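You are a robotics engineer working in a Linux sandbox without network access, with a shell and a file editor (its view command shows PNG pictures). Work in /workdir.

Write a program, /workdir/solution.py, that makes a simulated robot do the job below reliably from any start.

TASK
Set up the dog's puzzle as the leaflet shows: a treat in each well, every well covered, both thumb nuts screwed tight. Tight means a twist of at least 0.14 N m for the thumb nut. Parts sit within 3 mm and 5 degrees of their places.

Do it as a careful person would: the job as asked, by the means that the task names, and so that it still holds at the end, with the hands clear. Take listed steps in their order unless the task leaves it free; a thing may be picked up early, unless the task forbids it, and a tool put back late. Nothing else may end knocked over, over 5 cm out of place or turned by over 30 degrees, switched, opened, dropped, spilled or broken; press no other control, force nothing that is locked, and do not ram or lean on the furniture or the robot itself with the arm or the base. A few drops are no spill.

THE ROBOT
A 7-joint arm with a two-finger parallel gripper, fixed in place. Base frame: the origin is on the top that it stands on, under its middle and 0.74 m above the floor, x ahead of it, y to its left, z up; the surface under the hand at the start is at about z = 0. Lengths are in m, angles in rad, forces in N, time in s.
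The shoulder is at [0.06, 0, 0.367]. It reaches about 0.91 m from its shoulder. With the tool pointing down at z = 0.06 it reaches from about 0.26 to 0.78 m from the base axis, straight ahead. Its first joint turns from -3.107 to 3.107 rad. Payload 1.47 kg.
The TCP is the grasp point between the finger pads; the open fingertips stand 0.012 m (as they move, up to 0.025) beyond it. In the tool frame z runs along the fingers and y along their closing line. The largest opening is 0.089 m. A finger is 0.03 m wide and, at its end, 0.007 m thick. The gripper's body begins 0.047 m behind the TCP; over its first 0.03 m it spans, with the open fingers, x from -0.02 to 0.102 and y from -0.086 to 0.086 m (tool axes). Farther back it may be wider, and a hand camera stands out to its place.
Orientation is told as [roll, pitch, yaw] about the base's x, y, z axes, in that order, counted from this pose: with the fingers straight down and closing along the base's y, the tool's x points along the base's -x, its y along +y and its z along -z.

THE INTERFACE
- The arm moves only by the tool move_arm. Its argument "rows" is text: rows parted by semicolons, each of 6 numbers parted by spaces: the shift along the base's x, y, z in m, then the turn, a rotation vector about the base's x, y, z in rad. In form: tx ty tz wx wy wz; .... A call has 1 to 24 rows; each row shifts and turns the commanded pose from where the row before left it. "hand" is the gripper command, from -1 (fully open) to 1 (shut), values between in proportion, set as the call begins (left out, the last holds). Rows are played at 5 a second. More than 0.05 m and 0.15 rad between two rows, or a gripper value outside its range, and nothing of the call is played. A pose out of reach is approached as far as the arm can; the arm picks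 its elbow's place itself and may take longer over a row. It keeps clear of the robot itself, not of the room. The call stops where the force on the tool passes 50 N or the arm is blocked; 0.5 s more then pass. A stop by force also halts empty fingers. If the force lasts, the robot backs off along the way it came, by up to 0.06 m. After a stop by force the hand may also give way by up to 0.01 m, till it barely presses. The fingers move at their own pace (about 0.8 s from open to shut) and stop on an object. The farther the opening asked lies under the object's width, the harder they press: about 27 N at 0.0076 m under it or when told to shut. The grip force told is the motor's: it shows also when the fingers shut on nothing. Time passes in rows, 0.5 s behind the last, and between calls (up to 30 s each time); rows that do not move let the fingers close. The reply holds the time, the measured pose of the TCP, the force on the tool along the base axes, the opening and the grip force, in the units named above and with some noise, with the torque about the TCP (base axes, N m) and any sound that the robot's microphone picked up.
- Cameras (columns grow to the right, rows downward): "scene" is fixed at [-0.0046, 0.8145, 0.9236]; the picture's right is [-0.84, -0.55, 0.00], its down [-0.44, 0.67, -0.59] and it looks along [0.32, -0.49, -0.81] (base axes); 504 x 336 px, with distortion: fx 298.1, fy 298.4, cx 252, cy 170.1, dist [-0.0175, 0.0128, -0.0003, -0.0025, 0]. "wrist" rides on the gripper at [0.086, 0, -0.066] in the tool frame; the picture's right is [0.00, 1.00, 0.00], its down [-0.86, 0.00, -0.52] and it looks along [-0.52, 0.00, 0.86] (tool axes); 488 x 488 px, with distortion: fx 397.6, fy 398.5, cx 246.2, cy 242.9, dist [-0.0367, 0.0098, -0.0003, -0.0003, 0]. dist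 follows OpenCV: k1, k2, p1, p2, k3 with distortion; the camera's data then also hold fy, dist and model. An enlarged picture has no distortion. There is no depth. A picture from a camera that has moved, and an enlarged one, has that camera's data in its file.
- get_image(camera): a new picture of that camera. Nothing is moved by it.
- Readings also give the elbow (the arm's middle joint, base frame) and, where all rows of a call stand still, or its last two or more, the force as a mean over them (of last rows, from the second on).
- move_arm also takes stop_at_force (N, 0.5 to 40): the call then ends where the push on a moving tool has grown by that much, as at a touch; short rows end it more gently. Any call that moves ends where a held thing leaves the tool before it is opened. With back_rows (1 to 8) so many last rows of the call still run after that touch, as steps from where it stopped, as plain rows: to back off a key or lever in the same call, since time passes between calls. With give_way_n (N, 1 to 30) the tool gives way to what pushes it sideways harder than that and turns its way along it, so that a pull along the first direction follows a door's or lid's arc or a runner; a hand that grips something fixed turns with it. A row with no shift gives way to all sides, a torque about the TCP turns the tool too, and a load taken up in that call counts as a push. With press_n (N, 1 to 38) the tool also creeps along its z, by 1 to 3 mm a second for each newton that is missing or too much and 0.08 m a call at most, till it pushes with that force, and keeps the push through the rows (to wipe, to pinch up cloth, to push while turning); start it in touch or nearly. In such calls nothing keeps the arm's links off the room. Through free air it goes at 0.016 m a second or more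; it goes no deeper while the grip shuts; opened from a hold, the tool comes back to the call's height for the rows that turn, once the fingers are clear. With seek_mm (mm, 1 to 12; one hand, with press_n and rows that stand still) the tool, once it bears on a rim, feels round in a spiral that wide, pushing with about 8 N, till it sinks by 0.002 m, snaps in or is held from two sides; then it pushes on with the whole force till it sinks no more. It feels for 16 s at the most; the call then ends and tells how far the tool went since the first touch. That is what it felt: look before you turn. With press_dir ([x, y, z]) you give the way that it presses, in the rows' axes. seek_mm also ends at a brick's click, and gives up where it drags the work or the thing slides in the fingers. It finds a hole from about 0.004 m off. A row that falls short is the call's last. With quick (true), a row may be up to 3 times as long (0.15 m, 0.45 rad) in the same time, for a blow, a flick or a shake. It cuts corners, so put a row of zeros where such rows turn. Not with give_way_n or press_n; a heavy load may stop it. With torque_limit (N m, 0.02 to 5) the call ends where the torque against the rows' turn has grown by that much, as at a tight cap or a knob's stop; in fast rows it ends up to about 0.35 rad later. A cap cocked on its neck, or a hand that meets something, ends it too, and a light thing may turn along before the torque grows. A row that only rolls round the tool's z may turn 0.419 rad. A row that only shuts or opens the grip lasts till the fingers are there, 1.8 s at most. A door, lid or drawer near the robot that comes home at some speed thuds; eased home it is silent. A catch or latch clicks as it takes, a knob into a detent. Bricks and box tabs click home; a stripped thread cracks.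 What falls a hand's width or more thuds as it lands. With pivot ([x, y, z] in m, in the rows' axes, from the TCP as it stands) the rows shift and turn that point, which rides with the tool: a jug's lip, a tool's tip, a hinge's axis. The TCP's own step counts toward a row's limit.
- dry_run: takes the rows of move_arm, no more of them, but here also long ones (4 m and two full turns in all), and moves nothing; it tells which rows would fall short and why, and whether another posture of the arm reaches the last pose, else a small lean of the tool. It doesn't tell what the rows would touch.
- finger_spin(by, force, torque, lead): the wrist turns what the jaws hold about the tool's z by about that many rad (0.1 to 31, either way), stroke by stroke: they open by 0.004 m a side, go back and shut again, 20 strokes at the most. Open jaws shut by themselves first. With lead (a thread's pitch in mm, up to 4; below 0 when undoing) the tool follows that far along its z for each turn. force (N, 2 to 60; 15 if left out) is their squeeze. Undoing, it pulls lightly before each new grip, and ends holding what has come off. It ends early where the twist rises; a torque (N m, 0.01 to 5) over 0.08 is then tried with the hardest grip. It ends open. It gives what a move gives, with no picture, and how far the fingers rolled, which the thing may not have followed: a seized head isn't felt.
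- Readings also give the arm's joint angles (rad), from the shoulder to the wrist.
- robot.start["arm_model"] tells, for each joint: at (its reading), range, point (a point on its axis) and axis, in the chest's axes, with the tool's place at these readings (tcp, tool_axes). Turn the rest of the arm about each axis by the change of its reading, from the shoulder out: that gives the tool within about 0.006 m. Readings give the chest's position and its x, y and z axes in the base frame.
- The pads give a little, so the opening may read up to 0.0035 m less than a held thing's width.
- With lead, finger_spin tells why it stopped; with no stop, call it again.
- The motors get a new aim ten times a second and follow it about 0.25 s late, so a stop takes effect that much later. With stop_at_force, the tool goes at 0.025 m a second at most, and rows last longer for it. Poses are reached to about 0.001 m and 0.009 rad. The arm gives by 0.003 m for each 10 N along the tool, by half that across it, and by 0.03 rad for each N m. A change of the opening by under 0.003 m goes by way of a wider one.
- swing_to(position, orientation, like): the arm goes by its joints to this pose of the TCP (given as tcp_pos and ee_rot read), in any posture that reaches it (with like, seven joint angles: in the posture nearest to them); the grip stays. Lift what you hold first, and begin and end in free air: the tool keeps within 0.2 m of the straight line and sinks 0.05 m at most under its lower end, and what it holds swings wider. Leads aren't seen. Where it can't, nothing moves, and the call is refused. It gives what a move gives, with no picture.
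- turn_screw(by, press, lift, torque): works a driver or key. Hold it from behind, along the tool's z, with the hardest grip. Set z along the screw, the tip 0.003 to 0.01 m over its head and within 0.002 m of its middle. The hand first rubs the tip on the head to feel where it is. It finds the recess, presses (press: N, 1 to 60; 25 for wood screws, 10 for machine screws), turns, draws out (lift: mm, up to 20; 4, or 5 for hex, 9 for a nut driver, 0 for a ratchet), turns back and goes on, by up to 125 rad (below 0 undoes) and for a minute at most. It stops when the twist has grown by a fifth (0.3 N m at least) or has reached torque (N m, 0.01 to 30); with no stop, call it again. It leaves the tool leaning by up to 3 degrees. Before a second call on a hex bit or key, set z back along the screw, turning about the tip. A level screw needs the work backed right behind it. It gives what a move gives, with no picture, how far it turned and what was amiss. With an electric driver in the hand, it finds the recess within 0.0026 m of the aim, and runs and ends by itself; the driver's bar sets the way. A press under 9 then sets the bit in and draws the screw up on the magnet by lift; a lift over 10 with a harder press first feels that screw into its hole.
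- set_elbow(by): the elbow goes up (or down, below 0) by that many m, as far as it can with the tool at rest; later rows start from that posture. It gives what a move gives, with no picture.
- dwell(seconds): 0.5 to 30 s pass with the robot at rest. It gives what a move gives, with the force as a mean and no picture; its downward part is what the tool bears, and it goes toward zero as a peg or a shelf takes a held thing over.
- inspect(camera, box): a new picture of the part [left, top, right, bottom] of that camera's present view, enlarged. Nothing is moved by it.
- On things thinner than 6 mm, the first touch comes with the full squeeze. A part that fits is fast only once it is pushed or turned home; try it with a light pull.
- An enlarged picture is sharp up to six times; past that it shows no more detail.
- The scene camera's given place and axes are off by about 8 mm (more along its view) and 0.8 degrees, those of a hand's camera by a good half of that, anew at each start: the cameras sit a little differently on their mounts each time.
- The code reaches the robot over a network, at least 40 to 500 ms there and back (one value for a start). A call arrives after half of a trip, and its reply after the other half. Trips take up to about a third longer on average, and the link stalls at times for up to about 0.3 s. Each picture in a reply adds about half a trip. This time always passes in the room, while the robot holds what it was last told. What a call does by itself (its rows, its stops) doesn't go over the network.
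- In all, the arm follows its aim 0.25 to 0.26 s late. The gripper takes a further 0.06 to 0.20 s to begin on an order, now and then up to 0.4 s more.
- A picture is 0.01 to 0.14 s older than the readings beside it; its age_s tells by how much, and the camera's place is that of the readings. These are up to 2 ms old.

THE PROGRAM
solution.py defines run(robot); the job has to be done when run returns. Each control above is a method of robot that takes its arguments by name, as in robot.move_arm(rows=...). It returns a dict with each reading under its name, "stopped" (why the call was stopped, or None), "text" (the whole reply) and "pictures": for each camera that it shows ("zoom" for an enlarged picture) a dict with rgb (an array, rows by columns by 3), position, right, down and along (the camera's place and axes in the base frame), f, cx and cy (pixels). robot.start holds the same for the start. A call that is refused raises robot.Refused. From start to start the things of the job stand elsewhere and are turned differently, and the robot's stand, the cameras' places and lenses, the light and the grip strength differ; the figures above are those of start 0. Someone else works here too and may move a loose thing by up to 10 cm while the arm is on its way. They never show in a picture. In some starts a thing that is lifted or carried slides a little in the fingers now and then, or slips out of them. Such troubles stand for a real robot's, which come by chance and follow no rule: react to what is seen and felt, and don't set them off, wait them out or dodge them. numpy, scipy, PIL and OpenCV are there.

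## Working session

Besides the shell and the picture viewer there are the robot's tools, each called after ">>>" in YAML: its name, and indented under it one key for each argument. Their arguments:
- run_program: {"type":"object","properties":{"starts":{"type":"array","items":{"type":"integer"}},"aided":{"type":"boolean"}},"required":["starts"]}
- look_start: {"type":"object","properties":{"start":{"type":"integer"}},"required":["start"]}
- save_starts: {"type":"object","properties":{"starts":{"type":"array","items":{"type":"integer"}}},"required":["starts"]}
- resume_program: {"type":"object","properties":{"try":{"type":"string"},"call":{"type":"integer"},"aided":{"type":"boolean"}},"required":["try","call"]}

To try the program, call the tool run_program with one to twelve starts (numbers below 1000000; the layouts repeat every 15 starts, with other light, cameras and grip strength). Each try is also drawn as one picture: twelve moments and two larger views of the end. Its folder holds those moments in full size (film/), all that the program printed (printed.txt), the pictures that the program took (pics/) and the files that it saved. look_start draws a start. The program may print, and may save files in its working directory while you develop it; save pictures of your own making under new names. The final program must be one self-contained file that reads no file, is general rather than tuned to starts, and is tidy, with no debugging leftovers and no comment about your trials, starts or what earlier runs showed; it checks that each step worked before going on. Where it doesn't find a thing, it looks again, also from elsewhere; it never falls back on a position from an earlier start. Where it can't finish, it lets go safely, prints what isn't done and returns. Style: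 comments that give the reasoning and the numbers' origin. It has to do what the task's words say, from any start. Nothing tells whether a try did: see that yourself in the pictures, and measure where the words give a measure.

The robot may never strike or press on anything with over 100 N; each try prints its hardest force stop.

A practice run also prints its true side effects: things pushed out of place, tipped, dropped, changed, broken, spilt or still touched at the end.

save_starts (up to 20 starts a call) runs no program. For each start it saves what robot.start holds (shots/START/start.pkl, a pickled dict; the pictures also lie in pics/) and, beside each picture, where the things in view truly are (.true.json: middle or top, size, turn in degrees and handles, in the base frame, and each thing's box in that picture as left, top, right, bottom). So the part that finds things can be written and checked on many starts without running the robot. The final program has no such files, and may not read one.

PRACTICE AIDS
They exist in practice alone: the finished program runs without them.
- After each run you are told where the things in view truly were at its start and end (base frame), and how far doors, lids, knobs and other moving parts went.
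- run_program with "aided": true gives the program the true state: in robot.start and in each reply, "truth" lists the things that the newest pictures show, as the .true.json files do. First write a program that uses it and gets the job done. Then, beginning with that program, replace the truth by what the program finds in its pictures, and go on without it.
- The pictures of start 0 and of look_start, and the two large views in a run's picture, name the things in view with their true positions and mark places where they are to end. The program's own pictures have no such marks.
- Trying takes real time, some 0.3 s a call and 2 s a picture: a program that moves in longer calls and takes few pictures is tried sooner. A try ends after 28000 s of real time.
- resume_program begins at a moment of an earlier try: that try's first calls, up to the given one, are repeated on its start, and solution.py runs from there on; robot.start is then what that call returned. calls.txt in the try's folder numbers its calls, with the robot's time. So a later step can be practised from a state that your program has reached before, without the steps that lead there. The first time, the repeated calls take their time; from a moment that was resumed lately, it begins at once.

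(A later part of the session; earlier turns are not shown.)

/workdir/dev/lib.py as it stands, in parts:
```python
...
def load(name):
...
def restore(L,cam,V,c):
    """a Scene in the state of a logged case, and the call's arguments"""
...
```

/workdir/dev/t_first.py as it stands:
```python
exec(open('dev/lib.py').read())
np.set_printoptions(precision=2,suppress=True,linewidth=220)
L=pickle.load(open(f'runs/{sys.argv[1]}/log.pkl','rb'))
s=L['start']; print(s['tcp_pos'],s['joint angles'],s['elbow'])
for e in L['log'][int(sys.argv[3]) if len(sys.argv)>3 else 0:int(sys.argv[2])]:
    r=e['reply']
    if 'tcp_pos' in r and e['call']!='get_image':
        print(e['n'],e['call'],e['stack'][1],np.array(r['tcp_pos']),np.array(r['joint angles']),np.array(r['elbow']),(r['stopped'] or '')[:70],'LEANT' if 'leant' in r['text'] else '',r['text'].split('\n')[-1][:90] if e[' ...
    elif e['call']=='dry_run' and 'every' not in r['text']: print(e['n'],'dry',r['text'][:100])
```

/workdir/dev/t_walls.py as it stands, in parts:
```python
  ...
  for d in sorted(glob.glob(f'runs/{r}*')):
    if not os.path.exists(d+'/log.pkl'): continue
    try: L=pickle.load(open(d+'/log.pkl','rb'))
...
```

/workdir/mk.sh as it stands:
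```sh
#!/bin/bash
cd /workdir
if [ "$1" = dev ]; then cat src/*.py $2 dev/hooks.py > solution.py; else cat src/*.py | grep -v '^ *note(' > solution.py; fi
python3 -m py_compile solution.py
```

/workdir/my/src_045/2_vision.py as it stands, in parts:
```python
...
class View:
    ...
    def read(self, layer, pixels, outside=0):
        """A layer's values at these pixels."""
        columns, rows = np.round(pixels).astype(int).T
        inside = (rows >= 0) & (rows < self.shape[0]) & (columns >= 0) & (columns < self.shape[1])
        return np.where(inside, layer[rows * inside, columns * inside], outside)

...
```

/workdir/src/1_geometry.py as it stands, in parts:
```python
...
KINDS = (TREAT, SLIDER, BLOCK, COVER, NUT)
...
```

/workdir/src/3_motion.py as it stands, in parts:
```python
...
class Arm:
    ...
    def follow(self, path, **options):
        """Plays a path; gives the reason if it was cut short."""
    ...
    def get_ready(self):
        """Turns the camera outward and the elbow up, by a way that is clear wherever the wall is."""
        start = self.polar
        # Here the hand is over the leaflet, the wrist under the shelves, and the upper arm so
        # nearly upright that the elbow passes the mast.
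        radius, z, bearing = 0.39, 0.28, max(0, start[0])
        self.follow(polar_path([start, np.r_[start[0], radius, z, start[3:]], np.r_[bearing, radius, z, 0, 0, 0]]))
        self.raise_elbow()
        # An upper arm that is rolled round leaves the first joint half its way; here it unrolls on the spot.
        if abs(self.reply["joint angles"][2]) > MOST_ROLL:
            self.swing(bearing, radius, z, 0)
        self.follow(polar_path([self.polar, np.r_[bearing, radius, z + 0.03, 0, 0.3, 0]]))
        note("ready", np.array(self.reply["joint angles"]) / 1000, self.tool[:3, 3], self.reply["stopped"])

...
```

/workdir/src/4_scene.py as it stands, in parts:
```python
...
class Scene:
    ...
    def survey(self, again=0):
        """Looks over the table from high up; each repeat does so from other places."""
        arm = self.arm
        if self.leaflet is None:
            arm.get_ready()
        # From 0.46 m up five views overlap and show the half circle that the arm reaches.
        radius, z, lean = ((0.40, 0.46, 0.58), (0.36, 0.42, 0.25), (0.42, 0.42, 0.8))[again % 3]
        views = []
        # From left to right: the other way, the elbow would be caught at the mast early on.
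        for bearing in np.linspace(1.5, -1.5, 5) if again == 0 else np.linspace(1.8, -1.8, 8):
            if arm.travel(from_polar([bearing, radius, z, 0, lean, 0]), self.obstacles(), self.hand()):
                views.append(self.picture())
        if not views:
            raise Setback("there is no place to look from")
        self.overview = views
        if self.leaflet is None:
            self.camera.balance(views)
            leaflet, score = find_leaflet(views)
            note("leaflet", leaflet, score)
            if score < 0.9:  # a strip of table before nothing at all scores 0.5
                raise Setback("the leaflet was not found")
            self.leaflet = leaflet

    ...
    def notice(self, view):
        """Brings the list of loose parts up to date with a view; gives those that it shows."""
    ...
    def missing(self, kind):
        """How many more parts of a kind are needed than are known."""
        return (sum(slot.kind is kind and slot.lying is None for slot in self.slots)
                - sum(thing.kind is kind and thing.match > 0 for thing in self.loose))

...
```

```bash
cd /workdir && python3 - <<'EOF'
def sub(path, old, new):
    s=open(path).read(); assert s.count(old)==1,(path,old[:50],s.count(old)); open(path,'w').write(s.replace(old,new))
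sub('src/3_motion.py','''        # Here the hand is over the leaflet, the wrist under the shelves, and the upper arm so
        # nearly upright that the elbow passes the mast.
''','''        # Here the hand is over the leaflet, the wrist under the shelves and the elbow over the shoulder.
''')
sub('src/4_scene.py','''        # From left to right: the other way, the elbow would be caught at the mast early on.
''','''        # From left to right: the other way round, an elbow that is out to the left does not follow.
''')
EOF
cat > dev/t_noticed.py <<'EOF'
exec(open('dev/lib.py').read())
for d in sorted(glob.glob(f'runs/{sys.argv[1]}*')):
    L,cam,V=load(d[5:])
    c=[c for c in L['cases'] if c['name']=='notice'][4]
    sc,args=restore(L,cam,V,c); sc.notice(*args)
    print(d[5:],[sc.missing(k) for k in KINDS],np.round([min([t.match for t in sc.loose if t.kind is k],default=0)*100 for k in KINDS]))
EOF
python3 dev/t_noticed.py 048; python3 dev/t_noticed.py 040
```

```text
048_start102 [np.int64(0), np.int64(0), np.int64(0), np.int64(0), np.int64(0)] [69. 94. 92. 88. 88.]
048_start104 [np.int64(0), np.int64(0), np.int64(0), np.int64(0), np.int64(0)] [72. 93. 94. 90. 75.]
048_start110 [np.int64(0), np.int64(0), np.int64(0), np.int64(0), np.int64(0)] [48. 95. 94. 94. 86.]
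048_start12 [np.int64(0), np.int64(0), np.int64(0), np.int64(0), np.int64(0)] [67. 93. 92. 86. 86.]
048_start202 [np.int64(0), np.int64(0), np.int64(0), np.int64(0), np.int64(0)] [68. 97. 93. 87. 85.]
048_start21 [np.int64(0), np.int64(0), np.int64(0), np.int64(0), np.int64(0)] [67. 96. 95. 90. 81.]
048_start25 [np.int64(0), np.int64(0), np.int64(0), np.int64(0), np.int64(0)] [63. 95. 90. 90. 84.]
048_start28 [np.int64(0), np.int64(0), np.int64(0), np.int64(0), np.int64(0)] [58. 96. 92. 75. 82.]
048_start312 [np.int64(0), np.int64(0), np.int64(0), np.int64(0), np.int64(0)] [71. 94. 92. 86. 85.]
048_start33 [np.int64(0), np.int64(0), np.int64(0), np.int64(0), np.int64(0)] [71. 95. 64. 87. 80.]
040_start300 [np.int64(0), np.int64(0), np.int64(0), np.int64(0), np.int64(0)] [61. 90. 90. 91. 81.]
040_start301 [np.int64(0), np.int64(0), np.int64(0), np.int64(0), np.int64(0)] [62. 92. 88. 90. 85.]
040_start302 [np.int64(0), np.int64(0), np.int64(0), np.int64(0), np.int64(0)] [60. 93. 92. 91. 81.]
040_start303 [np.int64(0), np.int64(0), np.int64(0), np.int64(0), np.int64(0)] [63. 94. 61. 87. 79.]
040_start304 [np.int64(0), np.int64(0), np.int64(0), np.int64(0), np.int64(0)] [71. 96. 91. 78. 81.]
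040_start305 [np.int64(0), np.int64(0), np.int64(0), np.int64(0), np.int64(0)] [67. 95. 91. 92. 80.]
040_start306 [np.int64(0), np.int64(0), np.int64(0), np.int64(0), np.int64(0)] [63. 91. 96. 89. 79.]
040_start307 [np.int64(0), np.int64(0), np.int64(0), np.int64(0), np.int64(0)] [64. 97. 94. 87. 83.]
040_start308 [np.int64(0), np.int64(0), np.int64(0), np.int64(0), np.int64(0)] [62. 95. 92. 64. 78.]
040_start309 [np.int64(0), np.int64(0), np.int64(0), np.int64(0), np.int64(0)] [69. 93. 91. 88. 81.]
040_start310 [np.int64(0), np.int64(0), np.int64(0), np.int64(0), np.int64(0)] [62. 94. 90. 89. 85.]
040_start311 [np.int64(0), np.int64(0), np.int64(0), np.int64(0), np.int64(0)] [64. 95. 92. 89. 83.]
```

```bash
cd /workdir && ./mk.sh && python3 dev/lint.py; ./mk.sh dev; cat dev/t_end.py; head -c 900 my/end040.txt
```

```text
# offsets of the true end positions from the leaflet's places; reads "start: x y yaw ; ..." lines
import sys, re, numpy as np
for line in open(sys.argv[1]):
    name, rest = line.split(':', 1)
    items = [i.split() for i in rest.split(';')]
    bx, by, byaw = map(float, items[0][1:4]); a = np.radians(byaw)
    R = np.array([[np.cos(a), -np.sin(a)], [np.sin(a), np.cos(a)]])
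    want = {'s': [(-.068, -.043), (.068, -.043)], 'b': [(0, -.043)], 'c': [(-.065, .042), (.065, .042)], 'n': [(-.105, .042), (.105, .042)]}
    out = []
    for k, x, y, yaw in items[1:]:
        p = R.T @ (float(x) - bx, float(y) - by)
        d = min(np.linalg.norm(p - w) for w in want[k])
        t = 0 if k == 'n' else abs((float(yaw) - byaw + 90) % 180 - 90)
        out.append((d * 1000, t))
    out = np.array(out)
    print(name, len(out), 'parts; worst %.1f mm, %.0f deg' % tuple(out.max(0)), np.round(out[:, 0], 1).tolist())
300: B 0.3 0.297 -90; s 0.258 0.228 91; c 0.342 0.233 91; s 0.256 0.364 90; c 0.341 0.362 -90; b 0.257 0.297 -89; n 0.343 0.192 0; n 0.341 0.402 0
301: B 0.333 -0.163 141; s 0.308 -0.087 -39; c 0.257 -0.155 -40; s 0.414 -0.173 -39; c 0.357 -0.237 141; b 0.361 -0.13 -39; n 0.388 -0.262 0; n 0.225 -0.129 0
302: B 0.388 -0.036 -45; s 0.31 -0.018 -45; c 0.464 -0.052 135; s 0.406 -0.114 -45; c 0.372 0.039 -45; b 0.358 -0.067 -45; n 0.492 -0.08 0; n 0.344 0.068 0
303: B 0.442 -0.148 -46; s 0.458 -0.225 134; c 0.428 -0.073 -47; s 0.364 -0.129 -46; c 0.518 -0.166 134; b 0.411 -0.178 -46; n 0.4 -0.043 0; n 0.545 -0.195 0
304: B 0.43 0.122 -40; s 0.455 0.045 -40; c 0.407 0.196 -40; s 0.351 0.133 140; c 0.507 0.112 140; b 0.403 0.089 -40; n 0.377 0.222 0; n 0.537 0.086 0
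305: B 0.223 -0.266 -167; s 0.148 -0.239 13; c 0.169 -0.321 13; s 0.28 -0.209 13; c 0.296 -0.292 -167; b 0.215 -0.224 13; n 0.335
```

>>> run_program:
  starts: [327,342,329,330,331,332,333,334,335,336,337,338]

```text
start 327: the program ran to its end; ended at 1201 s after 506 calls; force stops 0; side effects: none; picture: runs/049_start327/film.png
truly, at the start (base frame, m): puzzle board middle [0.443, -0.145, 0.025], turned 41.0 degrees; bone treat middle [0.294, 0.033, 0.012], turned 116.0 degrees; bone treat middle [0.368, 0.084, 0.008], turned 170.0 degrees; bone treat middle [0.176, -0.159, 0.008], turned 180.0 degrees; bone treat middle [0.291, -0.303, 0.008], turned 143.0 degrees; bone treat middle [0.179, 0.119, 0.008], turned -46.0 degrees; puzzle slider middle [0.496, -0.389, 0.014], turned 51.0 degrees; swing cover middle [0.572, -0.53, 0.015], turned -87.0 degrees; puzzle slider middle [0.605, -0.352, 0.014], turned 15.0 degrees; swing cover middle [0.755, -0.322, 0.015], turned 15.0 degrees; bone block middle [0.641, -0.189, 0.016], turned -165.0 degrees; thumb nut middle [0.419, 0.032, 0.008], turned -15.0 degrees; thumb nut middle [0.362, 0.162, 0.008], turned -52.0 degrees; dog puzzle leaflet middle [0.617, 0.056, 0.133], turned -45.0 degrees; treat tray middle [0.251, -0.032, 0.005], turned -45.0 degrees
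truly, at the end (base frame, m): puzzle board middle [0.442, -0.145, 0.025], turned 41.0 degrees; puzzle slider middle [0.419, -0.222, 0.046], turned 41.0 degrees; swing cover middle [0.366, -0.157, 0.047], turned 40.0 degrees; puzzle slider middle [0.521, -0.133, 0.046], turned 41.0 degrees; swing cover middle [0.463, -0.071, 0.047], turned -137.0 degrees; bone block middle [0.471, -0.177, 0.048], turned -139.0 degrees; thumb nut middle [0.335, -0.182, 0.049], turned 31.0 degrees; thumb nut middle [0.493, -0.044, 0.049], turned 66.0 degrees; treat tray middle [0.251, -0.032, 0.005], turned -45.0 degrees; dog puzzle leaflet middle [0.617, 0.056, 0.133], turned -45.0 degrees
191 Setback: the slider has been moved.
The puzzle is set up.

start 342: the program ran to its end; ended at 1198 s after 551 calls; force stops 0; side effects: none; picture: runs/049_start342/film.png
truly, at the start (base frame, m): puzzle board middle [0.443, -0.145, 0.025], turned 41.0 degrees; bone treat middle [0.294, 0.033, 0.012], turned 116.0 degrees; bone treat middle [0.368, 0.084, 0.008], turned 170.0 degrees; bone treat middle [0.176, -0.159, 0.008], turned 180.0 degrees; bone treat middle [0.291, -0.303, 0.008], turned 143.0 degrees; bone treat middle [0.179, 0.119, 0.008], turned -46.0 degrees; puzzle slider middle [0.496, -0.389, 0.014], turned 51.0 degrees; swing cover middle [0.572, -0.53, 0.015], turned -87.0 degrees; puzzle slider middle [0.605, -0.352, 0.014], turned 15.0 degrees; swing cover middle [0.755, -0.322, 0.015], turned 15.0 degrees; bone block middle [0.641, -0.189, 0.016], turned -165.0 degrees; thumb nut middle [0.419, 0.032, 0.008], turned -15.0 degrees; thumb nut middle [0.362, 0.162, 0.008], turned -52.0 degrees; treat tray middle [0.251, -0.032, 0.005],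 turned -45.0 degrees
truly, at the end (base frame, m): puzzle board middle [0.442, -0.145, 0.025], turned 41.0 degrees; puzzle slider middle [0.419, -0.222, 0.046], turned 41.0 degrees; swing cover middle [0.463, -0.071, 0.047], turned -139.0 degrees; puzzle slider middle [0.521, -0.133, 0.046], turned 41.0 degrees; swing cover middle [0.365, -0.156, 0.047], turned 41.0 degrees; bone block middle [0.471, -0.177, 0.048], turned -139.0 degrees; thumb nut middle [0.335, -0.182, 0.049], turned 31.0 degrees; thumb nut middle [0.494, -0.045, 0.049], turned 64.0 degrees; treat tray middle [0.251, -0.032, 0.005], turned -45.0 degrees; dog puzzle leaflet middle [0.617, 0.056, 0.133], turned -45.0 degrees
The puzzle is set up.

start 329: the program ran to its end; ended at 1255 s after 482 calls; force stops 0; side effects: none; picture: runs/049_start329/film.png
truly, at the start (base frame, m): puzzle board middle [0.297, -0.307, 0.025], turned -90.0 degrees; bone treat middle [0.448, -0.279, 0.008], turned 137.0 degrees; bone treat middle [0.276, -0.015, 0.012], turned -72.0 degrees; bone treat middle [0.457, -0.118, 0.008], turned -56.0 degrees; bone treat middle [0.372, -0.086, 0.012], turned -154.0 degrees; bone treat middle [0.35, 0.081, 0.008], turned -36.0 degrees; puzzle slider middle [0.298, -0.689, 0.014], turned -149.0 degrees; swing cover middle [0.079, -0.586, 0.015], turned 18.0 degrees; puzzle slider middle [0.228, -0.529, 0.014], turned 6.0 degrees; swing cover middle [0.466, -0.563, 0.015], turned 46.0 degrees; bone block middle [0.446, -0.404, 0.016], turned 11.0 degrees; thumb nut middle [0.281, 0.129, 0.008], turned -93.0 degrees; treat tray middle [0.287, -0.062, 0.005], turned -83.0 degrees
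truly, at the end (base frame, m): puzzle board middle [0.296, -0.307, 0.025], turned -90.0 degrees; puzzle slider middle [0.253, -0.374, 0.046], turned -90.0 degrees; swing cover middle [0.337, -0.371, 0.047], turned 91.0 degrees; puzzle slider middle [0.253, -0.239, 0.046], turned 90.0 degrees; swing cover middle [0.337, -0.241, 0.047], turned -91.0 degrees; bone block middle [0.253, -0.307, 0.048], turned -90.0 degrees; thumb nut middle [0.338, -0.412, 0.049], turned -120.0 degrees; thumb nut middle [0.338, -0.202, 0.049], turned -161.0 degrees; treat tray middle [0.287, -0.062, 0.005], turned -83.0 degrees; dog puzzle leaflet middle [0.615, -0.224, 0.133], turned -92.0 degrees
184 Setback: stopped in row 8: the held thing left the tool; the commanded pose is now the measured one.
The puzzle is set up.

start 330: the program ran to its end; ended at 1176 s after 524 calls; force stops 0; side effects: none; picture: runs/049_start330/film.png
truly, at the start (base frame, m): puzzle board middle [0.3, 0.297, 0.025], turned -89.0 degrees; bone treat middle [0.223, 0.683, 0.008], turned 106.0 degrees; bone treat middle [0.155, 0.23, 0.008], turned 106.0 degrees; bone treat middle [0.222, 0.552, 0.012], turned 90.0 degrees; bone treat middle [0.157, 0.383, 0.008], turned -61.0 degrees; bone treat middle [0.144, 0.493, 0.008], turned 103.0 degrees; puzzle slider middle [0.449, -0.118, 0.014], turned 28.0 degrees; swing cover middle [0.179, -0.131, 0.015], turned 22.0 degrees; puzzle slider middle [0.212, 0.048, 0.014], turned 122.0 degrees; swing cover middle [0.411, 0.042, 0.015], turned 57.0 degrees; bone block middle [0.463, 0.222, 0.016], turned -95.0 degrees; thumb nut middle [0.418, 0.679, 0.008], turned -134.0 degrees; thumb nut middle [0.476, 0.461, 0.008], turned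 -92.0 degrees; treat tray middle [0.313, 0.533, 0.005], turned -90.0 degrees
truly, at the end (base frame, m): puzzle board middle [0.3, 0.297, 0.025], turned -89.0 degrees; puzzle slider middle [0.258, 0.227, 0.046], turned 91.0 degrees; swing cover middle [0.343, 0.232, 0.047], turned 91.0 degrees; puzzle slider middle [0.256, 0.363, 0.046], turned 91.0 degrees; swing cover middle [0.341, 0.362, 0.047], turned -89.0 degrees; bone block middle [0.257, 0.297, 0.048], turned -89.0 degrees; thumb nut middle [0.343, 0.192, 0.049], turned -79.0 degrees; thumb nut middle [0.34, 0.402, 0.049], turned -40.0 degrees; treat tray middle [0.313, 0.533, 0.005], turned -90.0 degrees; dog puzzle leaflet middle [0.621, 0.376, 0.133], turned -90.0 degrees
74 Setback: the arm fell short.
The puzzle is set up.

start 331: the program ran to its end; ended at 1167 s after 482 calls; force stops 0; side effects: none; picture: runs/049_start331/film.png
truly, at the start (base frame, m): puzzle board middle [0.333, -0.163, 0.025], turned 141.0 degrees; bone treat middle [0.38, 0.111, 0.008], turned 154.0 degrees; bone treat middle [0.239, 0.201, 0.012], turned 124.0 degrees; bone treat middle [0.185, 0.284, 0.008], turned 175.0 degrees; bone treat middle [0.537, 0.022, 0.008], turned 175.0 degrees; bone treat middle [0.474, -0.019, 0.008], turned 96.0 degrees; puzzle slider middle [0.645, -0.361, 0.014], turned -60.0 degrees; swing cover middle [0.598, -0.504, 0.015], turned -161.0 degrees; puzzle slider middle [0.547, -0.261, 0.014], turned 32.0 degrees; swing cover middle [0.639, -0.186, 0.015], turned 148.0 degrees; bone block middle [0.774, -0.293, 0.016], turned 70.0 degrees; thumb nut middle [0.465, 0.068, 0.008], turned -168.0 degrees; thumb nut middle [0.352, 0.249, 0.008], turned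 124.0 degrees; dog puzzle leaflet middle [0.644, 0.137, 0.133], turned -45.0 degrees
truly, at the end (base frame, m): puzzle board middle [0.333, -0.163, 0.025], turned 141.0 degrees; puzzle slider middle [0.307, -0.087, 0.046], turned -39.0 degrees; swing cover middle [0.255, -0.154, 0.047], turned -40.0 degrees; puzzle slider middle [0.411, -0.171, 0.046], turned -39.0 degrees; swing cover middle [0.356, -0.237, 0.047], turned 141.0 degrees; bone block middle [0.361, -0.13, 0.048], turned -39.0 degrees; thumb nut middle [0.387, -0.262, 0.049], turned -119.0 degrees; thumb nut middle [0.225, -0.129, 0.049], turned 143.0 degrees; treat tray middle [0.222, 0.12, 0.005], turned -43.0 degrees
The puzzle is set up.

start 332: the program ran to its end; ended at 1228 s after 514 calls; force stops 0; side effects: none; picture: runs/049_start332/film.png
truly, at the start (base frame, m): puzzle board middle [0.389, -0.035, 0.025], turned -45.0 degrees; bone treat middle [0.234, 0.386, 0.008], turned 41.0 degrees; bone treat middle [0.365, 0.203, 0.008], turned -178.0 degrees; bone treat middle [0.184, -0.169, 0.008], turned -88.0 degrees; bone treat middle [0.401, 0.134, 0.008], turned 49.0 degrees; bone treat middle [0.542, 0.029, 0.008], turned 81.0 degrees; puzzle slider middle [0.39, -0.241, 0.014], turned -52.0 degrees; swing cover middle [0.809, -0.273, 0.015], turned -169.0 degrees; puzzle slider middle [0.514, -0.208, 0.014], turned -105.0 degrees; swing cover middle [0.792, -0.108, 0.015], turned -169.0 degrees; bone block middle [0.632, -0.075, 0.016], turned 20.0 degrees; thumb nut middle [0.356, 0.272, 0.008], turned -46.0 degrees
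truly, at the end (base frame, m): puzzle board middle [0.388, -0.036, 0.025], turned -45.0 degrees; puzzle slider middle [0.309, -0.017, 0.046], turned -45.0 degrees; swing cover middle [0.464, -0.052, 0.047], turned 135.0 degrees; puzzle slider middle [0.406, -0.114, 0.046], turned -45.0 degrees; swing cover middle [0.371, 0.04, 0.047], turned -46.0 degrees; bone block middle [0.358, -0.066, 0.048], turned -45.0 degrees; thumb nut middle [0.492, -0.08, 0.049], turned -123.0 degrees; thumb nut middle [0.343, 0.068, 0.049], turned 3.0 degrees; treat tray middle [0.216, 0.145, 0.005], turned -45.0 degrees; dog puzzle leaflet middle [0.617, 0.197, 0.133], turned -45.0 degrees
216 Setback: stopped in row 9: the held thing left the tool; the commanded pose is now the measured one.
The puzzle is set up.

start 333: the program ran to its end; ended at 1094 s after 473 calls; force stops 0; side effects: none; picture: runs/049_start333/film.png
truly, at the start (base frame, m): puzzle board middle [0.443, -0.147, 0.025], turned -46.0 degrees; bone treat middle [0.381, 0.237, 0.008], turned 162.0 degrees; bone treat middle [0.228, 0.047, 0.012], turned -50.0 degrees; bone treat middle [0.197, -0.139, 0.008], turned 139.0 degrees; bone treat middle [0.334, 0.055, 0.012], turned 23.0 degrees; bone treat middle [0.279, -0.191, 0.008], turned -173.0 degrees; puzzle slider middle [0.32, -0.313, 0.014], turned 86.0 degrees; swing cover middle [0.577, -0.409, 0.015], turned -115.0 degrees; puzzle slider middle [0.726, -0.17, 0.014], turned 17.0 degrees; swing cover middle [0.707, -0.298, 0.015], turned 155.0 degrees; bone block middle [0.492, 0.018, 0.016], turned -65.0 degrees; thumb nut middle [0.444, 0.114, 0.008], turned 124.0 degrees; thumb nut middle [0.193, 0.212, 0.008], turned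 -171.0 degrees
truly, at the end (base frame, m): puzzle board middle [0.442, -0.147, 0.025], turned -46.0 degrees; puzzle slider middle [0.365, -0.128, 0.046], turned 134.0 degrees; swing cover middle [0.518, -0.165, 0.047], turned 133.0 degrees; puzzle slider middle [0.458, -0.226, 0.046], turned -46.0 degrees; swing cover middle [0.427, -0.072, 0.047], turned -47.0 degrees; bone block middle [0.411, -0.177, 0.048], turned -47.0 degrees; thumb nut middle [0.4, -0.042, 0.049], turned -36.0 degrees; thumb nut middle [0.545, -0.194, 0.049], turned -150.0 degrees; treat tray middle [0.251, 0.039, 0.005], turned -45.0 degrees; dog puzzle leaflet middle [0.618, 0.123, 0.133], turned -45.0 degrees
The puzzle is set up.

start 334: the program ran to its end; ended at 449 s after 296 calls; force stops 0; side effects: none; picture: runs/049_start334/film.png
truly, at the start (base frame, m): puzzle board middle [0.431, 0.123, 0.025], turned -40.0 degrees; bone treat middle [0.593, 0.009, 0.008], turned 46.0 degrees; bone treat middle [0.337, -0.043, 0.008], turned 67.0 degrees; bone treat middle [0.61, 0.263, 0.012], turned 137.0 degrees; bone treat middle [0.642, 0.052, 0.008], turned -106.0 degrees; bone treat middle [0.385, -0.12, 0.008], turned -108.0 degrees; puzzle slider middle [0.175, 0.108, 0.014], turned -7.0 degrees; swing cover middle [0.142, -0.15, 0.015], turned -146.0 degrees; puzzle slider middle [0.247, 0.002, 0.014], turned 79.0 degrees; swing cover middle [0.181, -0.281, 0.015], turned 108.0 degrees; bone block middle [0.29, -0.164, 0.016], turned -114.0 degrees; thumb nut middle [0.737, 0.355, 0.008], turned -124.0 degrees; thumb nut middle [0.783, 0.322, 0.008], turned -61.0 degrees; dog puzzle leaflet middle [0.681, -0.112, 0.133], turned -135.0 degrees
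truly, at the end (base frame, m): puzzle board middle [0.431, 0.122, 0.025], turned -40.0 degrees; bone treat middle [0.49, 0.129, 0.017], turned -39.0 degrees; bone treat middle [0.402, 0.088, 0.017], turned 138.0 degrees; bone treat middle [0.428, 0.18, 0.017], turned -41.0 degrees; puzzle slider middle [0.08, 0.139, 0.014], turned -5.0 degrees; swing cover middle [0.142, -0.15, 0.015], turned -146.0 degrees; puzzle slider middle [0.352, 0.134, 0.046], turned 140.0 degrees; swing cover middle [0.181, -0.281, 0.015], turned 108.0 degrees; bone block middle [0.29, -0.164, 0.016], turned -114.0 degrees; thumb nut middle [0.737, 0.355, 0.008], turned -124.0 degrees; thumb nut middle [0.783, 0.322, 0.008], turned -61.0 degrees
209 Setback: the slider has been moved.
213 Setback: the slider was not found as it had been.
Stopped: no slider was found. Not done: right slider, bone block, left swing cover, right swing cover, left thumb nut, right thumb nut

start 335: the program ran to its end; ended at 863 s after 457 calls; force stops 0; side effects: none; picture: runs/049_start335/film.png
truly, at the start (base frame, m): puzzle board middle [0.224, -0.267, 0.025], turned -167.0 degrees; bone treat middle [0.397, 0.136, 0.008], turned -110.0 degrees; bone treat middle [0.295, 0.092, 0.008], turned 9.0 degrees; bone treat middle [0.314, -0.001, 0.012], turned -95.0 degrees; bone treat middle [0.479, -0.131, 0.008], turned -11.0 degrees; puzzle slider middle [0.246, -0.504, 0.014], turned -60.0 degrees; swing cover middle [0.182, -0.774, 0.015], turned 140.0 degrees; puzzle slider middle [0.442, -0.229, 0.014], turned 26.0 degrees; swing cover middle [0.498, -0.631, 0.015], turned 30.0 degrees; bone block middle [0.385, -0.457, 0.016], turned -50.0 degrees; thumb nut middle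 [0.494, 0.05, 0.008], turned -98.0 degrees; thumb nut middle [0.489, 0.172, 0.008], turned 136.0 degrees; treat tray middle [0.305, -0.05, 0.005], turned -90.0 degrees; dog puzzle leaflet middle [0.624, -0.25, 0.133], turned -90.0 degrees
truly, at the end (base frame, m): puzzle board middle [0.224, -0.267, 0.025], turned -167.0 degrees; bone treat middle [0.195, -0.316, 0.017], turned 13.0 degrees; bone treat middle [0.273, -0.299, 0.017], turned -167.0 degrees; puzzle slider middle [0.281, -0.209, 0.046], turned 13.0 degrees; swing cover middle [0.182, -0.774, 0.015], turned 140.0 degrees; puzzle slider middle [0.148, -0.242, 0.046], turned 13.0 degrees; swing cover middle [-0.002, -0.34, 0.015], turned 2.0 degrees; bone block middle [0.214, -0.225, 0.048], turned 13.0 degrees; thumb nut middle [0.494, 0.05, 0.008], turned -98.0 degrees; thumb nut middle [0.489, 0.172, 0.008], turned 136.0 degrees; treat tray middle [0.305, -0.05, 0.005], turned -90.0 degrees
 near the robot's body); the commanded pose is now the measured one.
402 Setback: stopped in row 1: the arm was blocked (arm near the robot's body); the commanded pose is now the measured one.
405 Setback: stopped in row 2: the arm was blocked (arm near the robot's body); the commanded pose is now the measured one.
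408 Setback: stopped in row 2: the arm was blocked (arm near the robot's body); the commanded pose is now the measured one.
411 Setback: stopped in row 1: the arm was blocked (arm near the robot's body); the commanded pose is now the measured one.
414 Setback: stopped in row 2: the arm was blocked (arm near the robot's body); the commanded pose is now the measured one.
417 Setback: stopped in row 1: the arm was blocked (arm near the robot's body); the commanded pose is now the measured one.
Stopped: stopped in row 1: the arm was blocked (arm near the robot's body); the commanded pose is now the measured one. Not done: left swing cover, right swing cover, left thumb nut, right thumb nut
420 Setback: stopped in row 2: the arm was blocked (arm near the robot's body); the commanded pose is now the measured one.
423 Setback: stopped in row 1: the arm was blocked (arm near the robot's body); the commanded pose is now the measured one.
426 Setback: stopped in row 2: the arm was blocked (arm near the robot's body); the commanded pose is now the measured one.
429 Setback: stopped in row 1: the arm was blocked (arm near the robot's body); the commanded pose is now the measured one.
432 Setback: stopped in row 1: the arm was blocked (arm near the robot's body); the commanded pose is now the measured one.
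435 Setback: stopped in row 2: the arm was blocked (arm near the robot's body); the commanded pose is now the measured one.
438 Setback: stopped in row 2: the arm was blocked (arm near the robot's body); the commanded pose is now the measured one.
441 Setback: stopped in row 1: the arm was blocked (arm near the robot's body); the commanded pose is now the measured one.
444 Setback: stopped in row 2: the arm was blocked (arm near the robot's body); the commanded pose is now the measured one.
447 Setback: stopped in row 1: the arm was blocked (arm near the robot's body); the commanded pose is now the measured one.
450 Setback: stopped in row 2: the arm was blocked (arm near the robot's body); the commanded pose is now the measured one.
453 Setback: stopped in row 1: the arm was blocked (arm near the robot's body); the commanded pose is now the measured one.

start 336: the program ran to its end; ended at 1132 s after 481 calls; force stops 0; side effects: none; picture: runs/049_start336/film.png
truly, at the start (base frame, m): puzzle board middle [0.539, -0.247, 0.025], turned -54.0 degrees; bone treat middle [0.364, 0.078, 0.012], turned -178.0 degrees; bone treat middle [0.493, 0.15, 0.008], turned 156.0 degrees; bone treat middle [0.214, 0.21, 0.008], turned 151.0 degrees; bone treat middle [0.418, 0.34, 0.008], turned 130.0 degrees; bone treat middle [0.443, 0.201, 0.008], turned -2.0 degrees; puzzle slider middle [0.751, -0.332, 0.014], turned 30.0 degrees; swing cover middle [0.647, -0.489, 0.015], turned -17.0 degrees; puzzle slider middle [0.516, 0.059, 0.014], turned 93.0 degrees; swing cover middle [0.63, -0.009, 0.015], turned -66.0 degrees; bone block middle [0.443, -0.003, 0.016], turned 38.0 degrees; thumb nut middle [0.2, -0.118, 0.008], turned 1.0 degrees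; thumb nut middle [0.294, -0.168, 0.008], turned 62.0 degrees; dog puzzle leaflet middle [0.652, 0.217, 0.133], turned -46.0 degrees; treat tray middle [0.336, 0.1, 0.005], turned -47.0 degrees
truly, at the end (base frame, m): puzzle board middle [0.539, -0.247, 0.025], turned -54.0 degrees; puzzle slider middle [0.464, -0.218, 0.046], turned -53.0 degrees; swing cover middle [0.611, -0.275, 0.047], turned 127.0 degrees; puzzle slider middle [0.544, -0.327, 0.046], turned 126.0 degrees; swing cover middle [0.534, -0.171, 0.047], turned -55.0 degrees; bone block middle [0.504, -0.273, 0.048], turned -54.0 degrees; thumb nut middle [0.635, -0.307, 0.049], turned 82.0 degrees; thumb nut middle [0.511, -0.138, 0.049], turned 173.0 degrees; treat tray middle [0.336, 0.1, 0.005], turned -47.0 degrees
The puzzle is set up.

start 337: the program ran to its end; ended at 1086 s after 451 calls; force stops 0; side effects: none; picture: runs/049_start337/film.png
truly, at the start (base frame, m): puzzle board middle [0.453, -0.117, 0.025], turned -45.0 degrees; bone treat middle [0.265, 0.074, 0.012], turned -62.0 degrees; bone treat middle [0.501, 0.021, 0.008], turned 94.0 degrees; bone treat middle [0.311, -0.026, 0.008], turned 50.0 degrees; bone treat middle [0.587, -0.023, 0.008], turned -141.0 degrees; puzzle slider middle [0.32, -0.203, 0.014], turned -150.0 degrees; swing cover middle [0.571, -0.452, 0.015], turned -101.0 degrees; puzzle slider middle [0.382, -0.362, 0.014], turned 91.0 degrees; swing cover middle [0.708, -0.296, 0.015], turned -145.0 degrees; bone block middle [0.672, -0.106, 0.016], turned 0.0 degrees; thumb nut middle [0.171, 0.12, 0.008], turned -58.0 degrees; thumb nut middle [0.381, 0.237, 0.008], turned -66.0 degrees; treat tray middle [0.286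, 0.074, 0.005], turned -45.0 degrees
truly, at the end (base frame, m): puzzle board middle [0.451, -0.117, 0.025], turned -45.0 degrees; puzzle slider middle [0.373, -0.098, 0.046], turned -45.0 degrees; swing cover middle [0.527, -0.133, 0.047], turned 135.0 degrees; puzzle slider middle [0.469, -0.196, 0.046], turned 135.0 degrees; swing cover middle [0.436, -0.042, 0.047], turned -45.0 degrees; bone block middle [0.421, -0.148, 0.048], turned -45.0 degrees; thumb nut middle [0.407, -0.013, 0.049], turned 2.0 degrees; thumb nut middle [0.555, -0.162, 0.049], turned -47.0 degrees; treat tray middle [0.286, 0.074, 0.005], turned -45.0 degrees; dog puzzle leaflet middle [0.66, 0.155, 0.133], turned -46.0 degrees
43 Setback: stopped in row 8: the arm was blocked (arm near the robot's body); the commanded pose is now the measured one.
The puzzle is set up.

start 338: the program ran to its end; ended at 1086 s after 492 calls; force stops 0; side effects: none; picture: runs/049_start338/film.png
truly, at the start (base frame, m): puzzle board middle [0.325, -0.278, 0.025], turned -91.0 degrees; bone treat middle [0.304, -0.065, 0.012], turned -159.0 degrees; bone treat middle [0.103, -0.228, 0.008], turned 119.0 degrees; bone treat middle [0.385, 0.001, 0.012], turned -78.0 degrees; bone treat middle [0.452, -0.168, 0.008], turned -78.0 degrees; puzzle slider middle [0.473, -0.327, 0.014], turned 63.0 degrees; swing cover middle [0.063, -0.491, 0.015], turned -2.0 degrees; puzzle slider middle [0.231, -0.592, 0.014], turned 176.0 degrees; swing cover middle [0.426, -0.639, 0.015], turned -18.0 degrees; bone block middle [0.574, -0.532, 0.016], turned 5.0 degrees; thumb nut middle [0.459, -0.005, 0.008], turned 162.0 degrees; thumb nut middle [0.288, 0.088, 0.008], turned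 -5.0 degrees
truly, at the end (base frame, m): puzzle board middle [0.324, -0.278, 0.025], turned -91.0 degrees; puzzle slider middle [0.281, -0.345, 0.046], turned 89.0 degrees; swing cover middle [0.367, -0.213, 0.047], turned -91.0 degrees; puzzle slider middle [0.282, -0.21, 0.046], turned -91.0 degrees; swing cover middle [0.365, -0.343, 0.047], turned 89.0 degrees; bone block middle [0.281, -0.278, 0.048], turned -91.0 degrees; thumb nut middle [0.367, -0.173, 0.049], turned -145.0 degrees; thumb nut middle [0.364, -0.383, 0.049], turned 16.0 degrees; treat tray middle [0.305, -0.05, 0.005], turned -90.0 degrees; dog puzzle leaflet middle [0.624, -0.25, 0.133], turned -90.0 degrees
The puzzle is set up.
```

```bash
cd /workdir && python3 dev/t_leant.py 049; python3 dev/t_first.py 049_start335 402 350 | cut -c1-190; head -c 600 runs/049_start335/printed.txt
```

```text
049_start332 [-0.62 -0.35  0.09] mirrored share 0.06
  363 swing wall 0.72 from [ 0.97  0.6  -2.28  2.02  0.44  1.54 -0.3 ] 
049_start338 [-1.3  -0.21  0.1 ] mirrored share 0.08
  233 swing wall 0.55 from [ 0.94 -0.47 -1.73  1.51  2.67 -1.55 -2.44] 
12 runs 5 swings
[0.4559, 0.0793, 0.275] [1.545, -0.529, -1.241, 2.334, -0.574, 1.072, -2.491] [0.1053, -0.1328, 0.6286]
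351 set_elbow travel [ 0.14 -0.24  0.11] [-1.14 -0.16 -0.11  3.   -0.04  0.3   0.13] [ 0.06 -0.01  0.66]   chest axes: [[1.0, 0.0, 0.0], [0.0, 1.0, 0.0], [0.0, 0.0, 1.0]]
353 move_arm go [ 0.38 -0.45  0.17] [-0.98  0.34  0.02  2.23 -0.16  0.23  0.24] [ 0.14 -0.12  0.63]   
356 move_arm go [ 0.38 -0.46  0.08] [-1.06  0.67  0.11  1.85 -0.11  0.62 -0.  ] [ 0.18 -0.19  0.56]   
358 move_arm line [ 0.38 -0.46  0.08] [-1.05  0.67  0.11  1.85 -0.11  0.62 -0.  ] [ 0.17 -0.19  0.56]   
359 move_arm line [ 0.38 -0.46  0.04] [-1.04  0.77  0.09  1.83 -0.12  0.55  0.  ] [ 0.19 -0.21  0.54]   
360 move_arm pick [ 0.38 -0.46  0.04] [-1.04  0.77  0.09  1.83 -0.12  0.55  0.  ] [ 0.19 -0.21  0.54]   
361 move_arm line [ 0.38 -0.46  0.08] [-1.04  0.67  0.1   1.85 -0.1   0.62 -0.01] [ 0.18 -0.19  0.56]   
363 move_arm go [ 0.21 -0.23  0.11] [-1.25 -0.12  0.31  2.94  0.11  0.31 -1.28] [ 0.08 -0.01  0.67]   
365 move_arm line [ 0.21 -0.23  0.09] [-1.28  0.04  0.29  2.93 -0.09  0.17 -1.14] [ 0.09 -0.06  0.66]   
367 move_arm line [ 0.21 -0.23  0.09] [-1.28  0.04  0.29  2.94 -0.09  0.17 -1.14] [ 0.09 -0.06  0.66]   
368 move_arm line [ 0.21 -0.23  0.07] [-1.26  0.11  0.23  2.92 -0.18  0.11 -1.09] [ 0.1  -0.08  0.65] stopped in row 15: the force on the tool changed by as much as was ask  
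369 move_arm let_go [ 0.21 -0.23  0.07] [-1.26  0.11  0.23  2.92 -0.18  0.11 -1.09] [ 0.1  -0.08  0.65]   
370 move_arm line [ 0.21 -0.23  0.12] [-1.27 -0.13  0.34  2.94  0.15  0.33 -1.31] [ 0.08 -0.01  0.66]   
373 move_arm go [ 0.52 -0.61  0.17] [-1.09  1.1   0.21  0.9   0.07  0.9  -0.84] [ 0.2  -0.25  0.45]   
376 move_arm go [ 0.51 -0.61  0.08] [-0.85  1.17 -0.13  1.03  0.12  0.64  0.08] [ 0.25 -0.22  0.43]   
378 move_arm line [ 0.51 -0.61  0.08] [-0.85  1.18 -0.13  1.02  0.12  0.65  0.08] [ 0.25 -0.22  0.43]   
379 move_arm line [ 0.52 -0.62  0.04] [-0.87  1.35 -0.13  0.82  0.12  0.67  0.09] [ 0.25 -0.23  0.38]   
380 move_arm pick [ 0.52 -0.62  0.04] [-0.87  1.35 -0.13  0.82  0.12  0.67  0.09] [ 0.25 -0.23  0.38]   
381 move_arm line [ 0.51 -0.61  0.08] [-0.85  1.18 -0.13  1.02  0.12  0.65  0.09] [ 0.25 -0.22  0.43]   
383 move_arm go [ 0.03 -0.35  0.12] [-2.17  0.09  0.66  2.86  0.61 -0.11 -0.62] [ 0.05 -0.07  0.65]   
384 move_arm go [ 0.03 -0.35  0.12] [-2.52  0.08  0.92  2.91  0.36 -0.13 -0.45] [ 0.04 -0.06  0.66] stopped in row 2: the arm was blocked (arm near the robot's body); the  
385 set_elbow travel [ 0.03 -0.35  0.12] [-2.51  0.08  0.92  2.91  0.36 -0.13 -0.45] [ 0.04 -0.06  0.66]   stops so far: 1
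387 move_arm go [ 0.03 -0.34  0.12] [-2.66  0.07  1.06  2.92  0.34 -0.13 -0.43] [ 0.04 -0.06  0.66] stopped in row 4: the arm was blocked (arm near the robot's body); the  
388 set_elbow travel [ 0.03 -0.34  0.12] [-2.66  0.07  1.06  2.92  0.34 -0.13 -0.43] [ 0.04 -0.06  0.66]   stops so far: 2
390 move_arm go [ 0.03 -0.34  0.12] [-2.71  0.07  1.1   2.93  0.33 -0.13 -0.42] [ 0.04 -0.06  0.66] stopped in row 2: the arm was blocked (arm near the robot's body); the  
391 set_elbow travel [ 0.03 -0.34  0.12] [-2.71  0.07  1.1   2.93  0.33 -0.13 -0.42] [ 0.04 -0.06  0.66]   stops so far: 3
393 move_arm go [ 0.03 -0.34  0.12] [-2.76  0.07  1.14  2.93  0.32 -0.13 -0.42] [ 0.04 -0.06  0.66] stopped in row 2: the arm was blocked (arm near the robot's body); the  
394 set_elbow travel [ 0.03 -0.34  0.12] [-2.76  0.07  1.14  2.93  0.32 -0.13 -0.42] [ 0.04 -0.06  0.66]   stops so far: 4
396 move_arm go [ 0.03 -0.34  0.12] [-2.77  0.07  1.15  2.93  0.32 -0.13 -0.42] [ 0.04 -0.06  0.66] stopped in row 2: the arm was blocked (arm near the robot's body); the  
397 set_elbow travel [ 0.03 -0.34  0.12] [-2.77  0.07  1.15  2.93  0.32 -0.13 -0.42] [ 0.04 -0.06  0.66]   stops so far: 5
399 move_arm go [ 0.03 -0.34  0.12] [-2.77  0.07  1.15  2.93  0.33 -0.13 -0.42] [ 0.04 -0.06  0.66] stopped in row 2: the arm was blocked (arm near the robot's body); the  
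400 set_elbow travel [ 0.03 -0.34  0.12] [-2.77  0.07  1.15  2.93  0.33 -0.13 -0.42] [ 0.04 -0.06  0.66]   stops so far: 6
402 move_arm go [ 0.03 -0.34  0.12] [-2.77  0.07  1.15  2.93  0.33 -0.13 -0.42] [ 0.04 -0.06  0.66] stopped in row 1: the arm was blocked (arm near the robot's body); the  
52 Setback: stopped in row 19: the held thing left the tool; the commanded pose is now the measured one.
239 Setback: the arm fell short.
287 Setback: the slider has been moved.
384 Setback: stopped in row 2: the arm was blocked (arm near the robot's body); the commanded pose is now the measured one.
387 Setback: stopped in row 4: the arm was blocked (arm near the robot's body); the commanded pose is now the measured one.
390 Setback: stopped in row 2: the arm was blocked (arm near the robot's body); the commanded pose is now the measured one.
393 Setback: stopped in row 2: the arm was blocked
```

View /workdir/runs/049_start334/film.png

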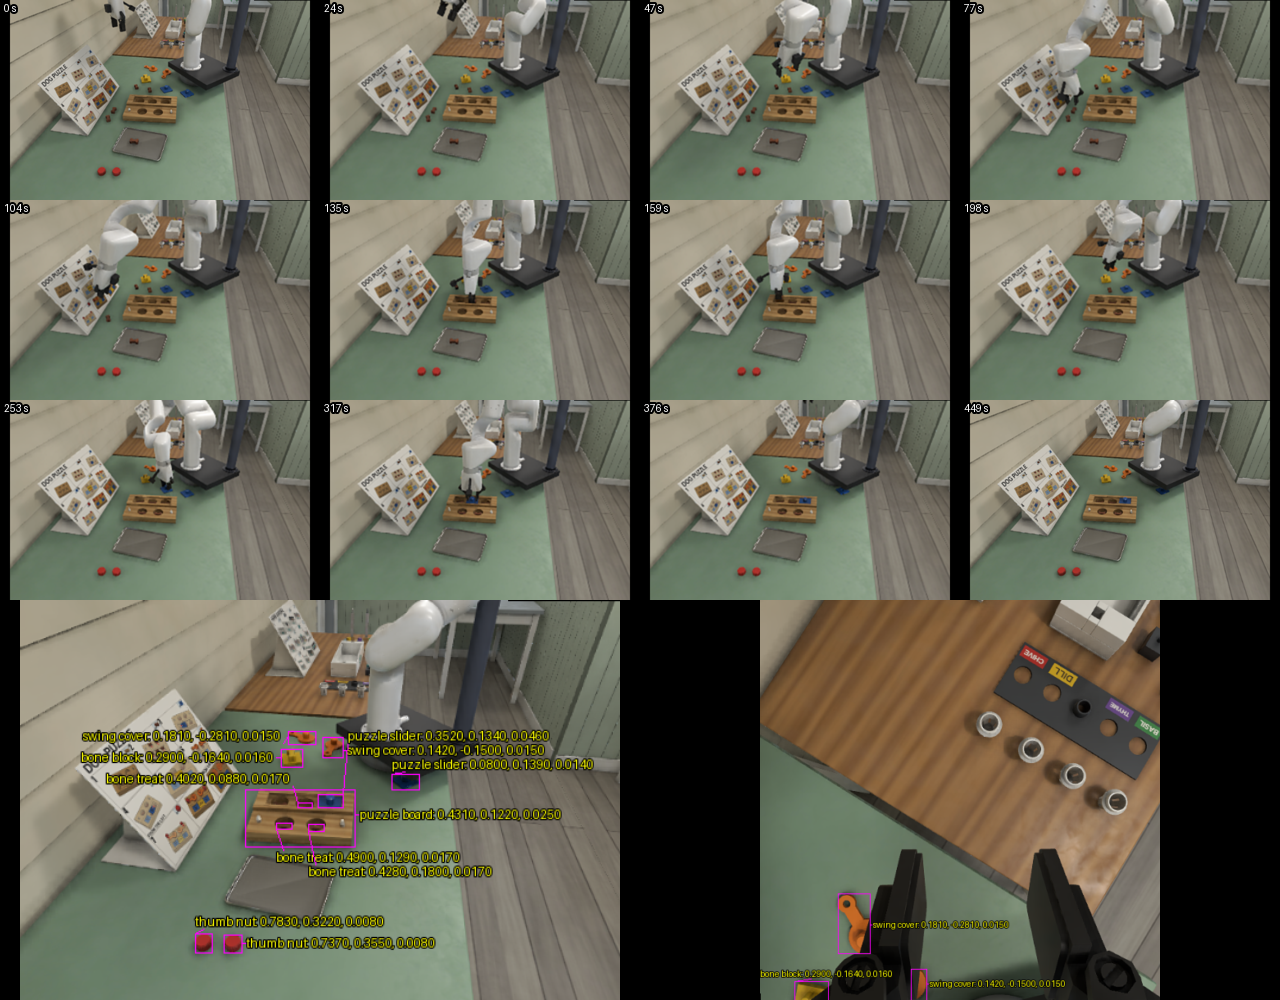

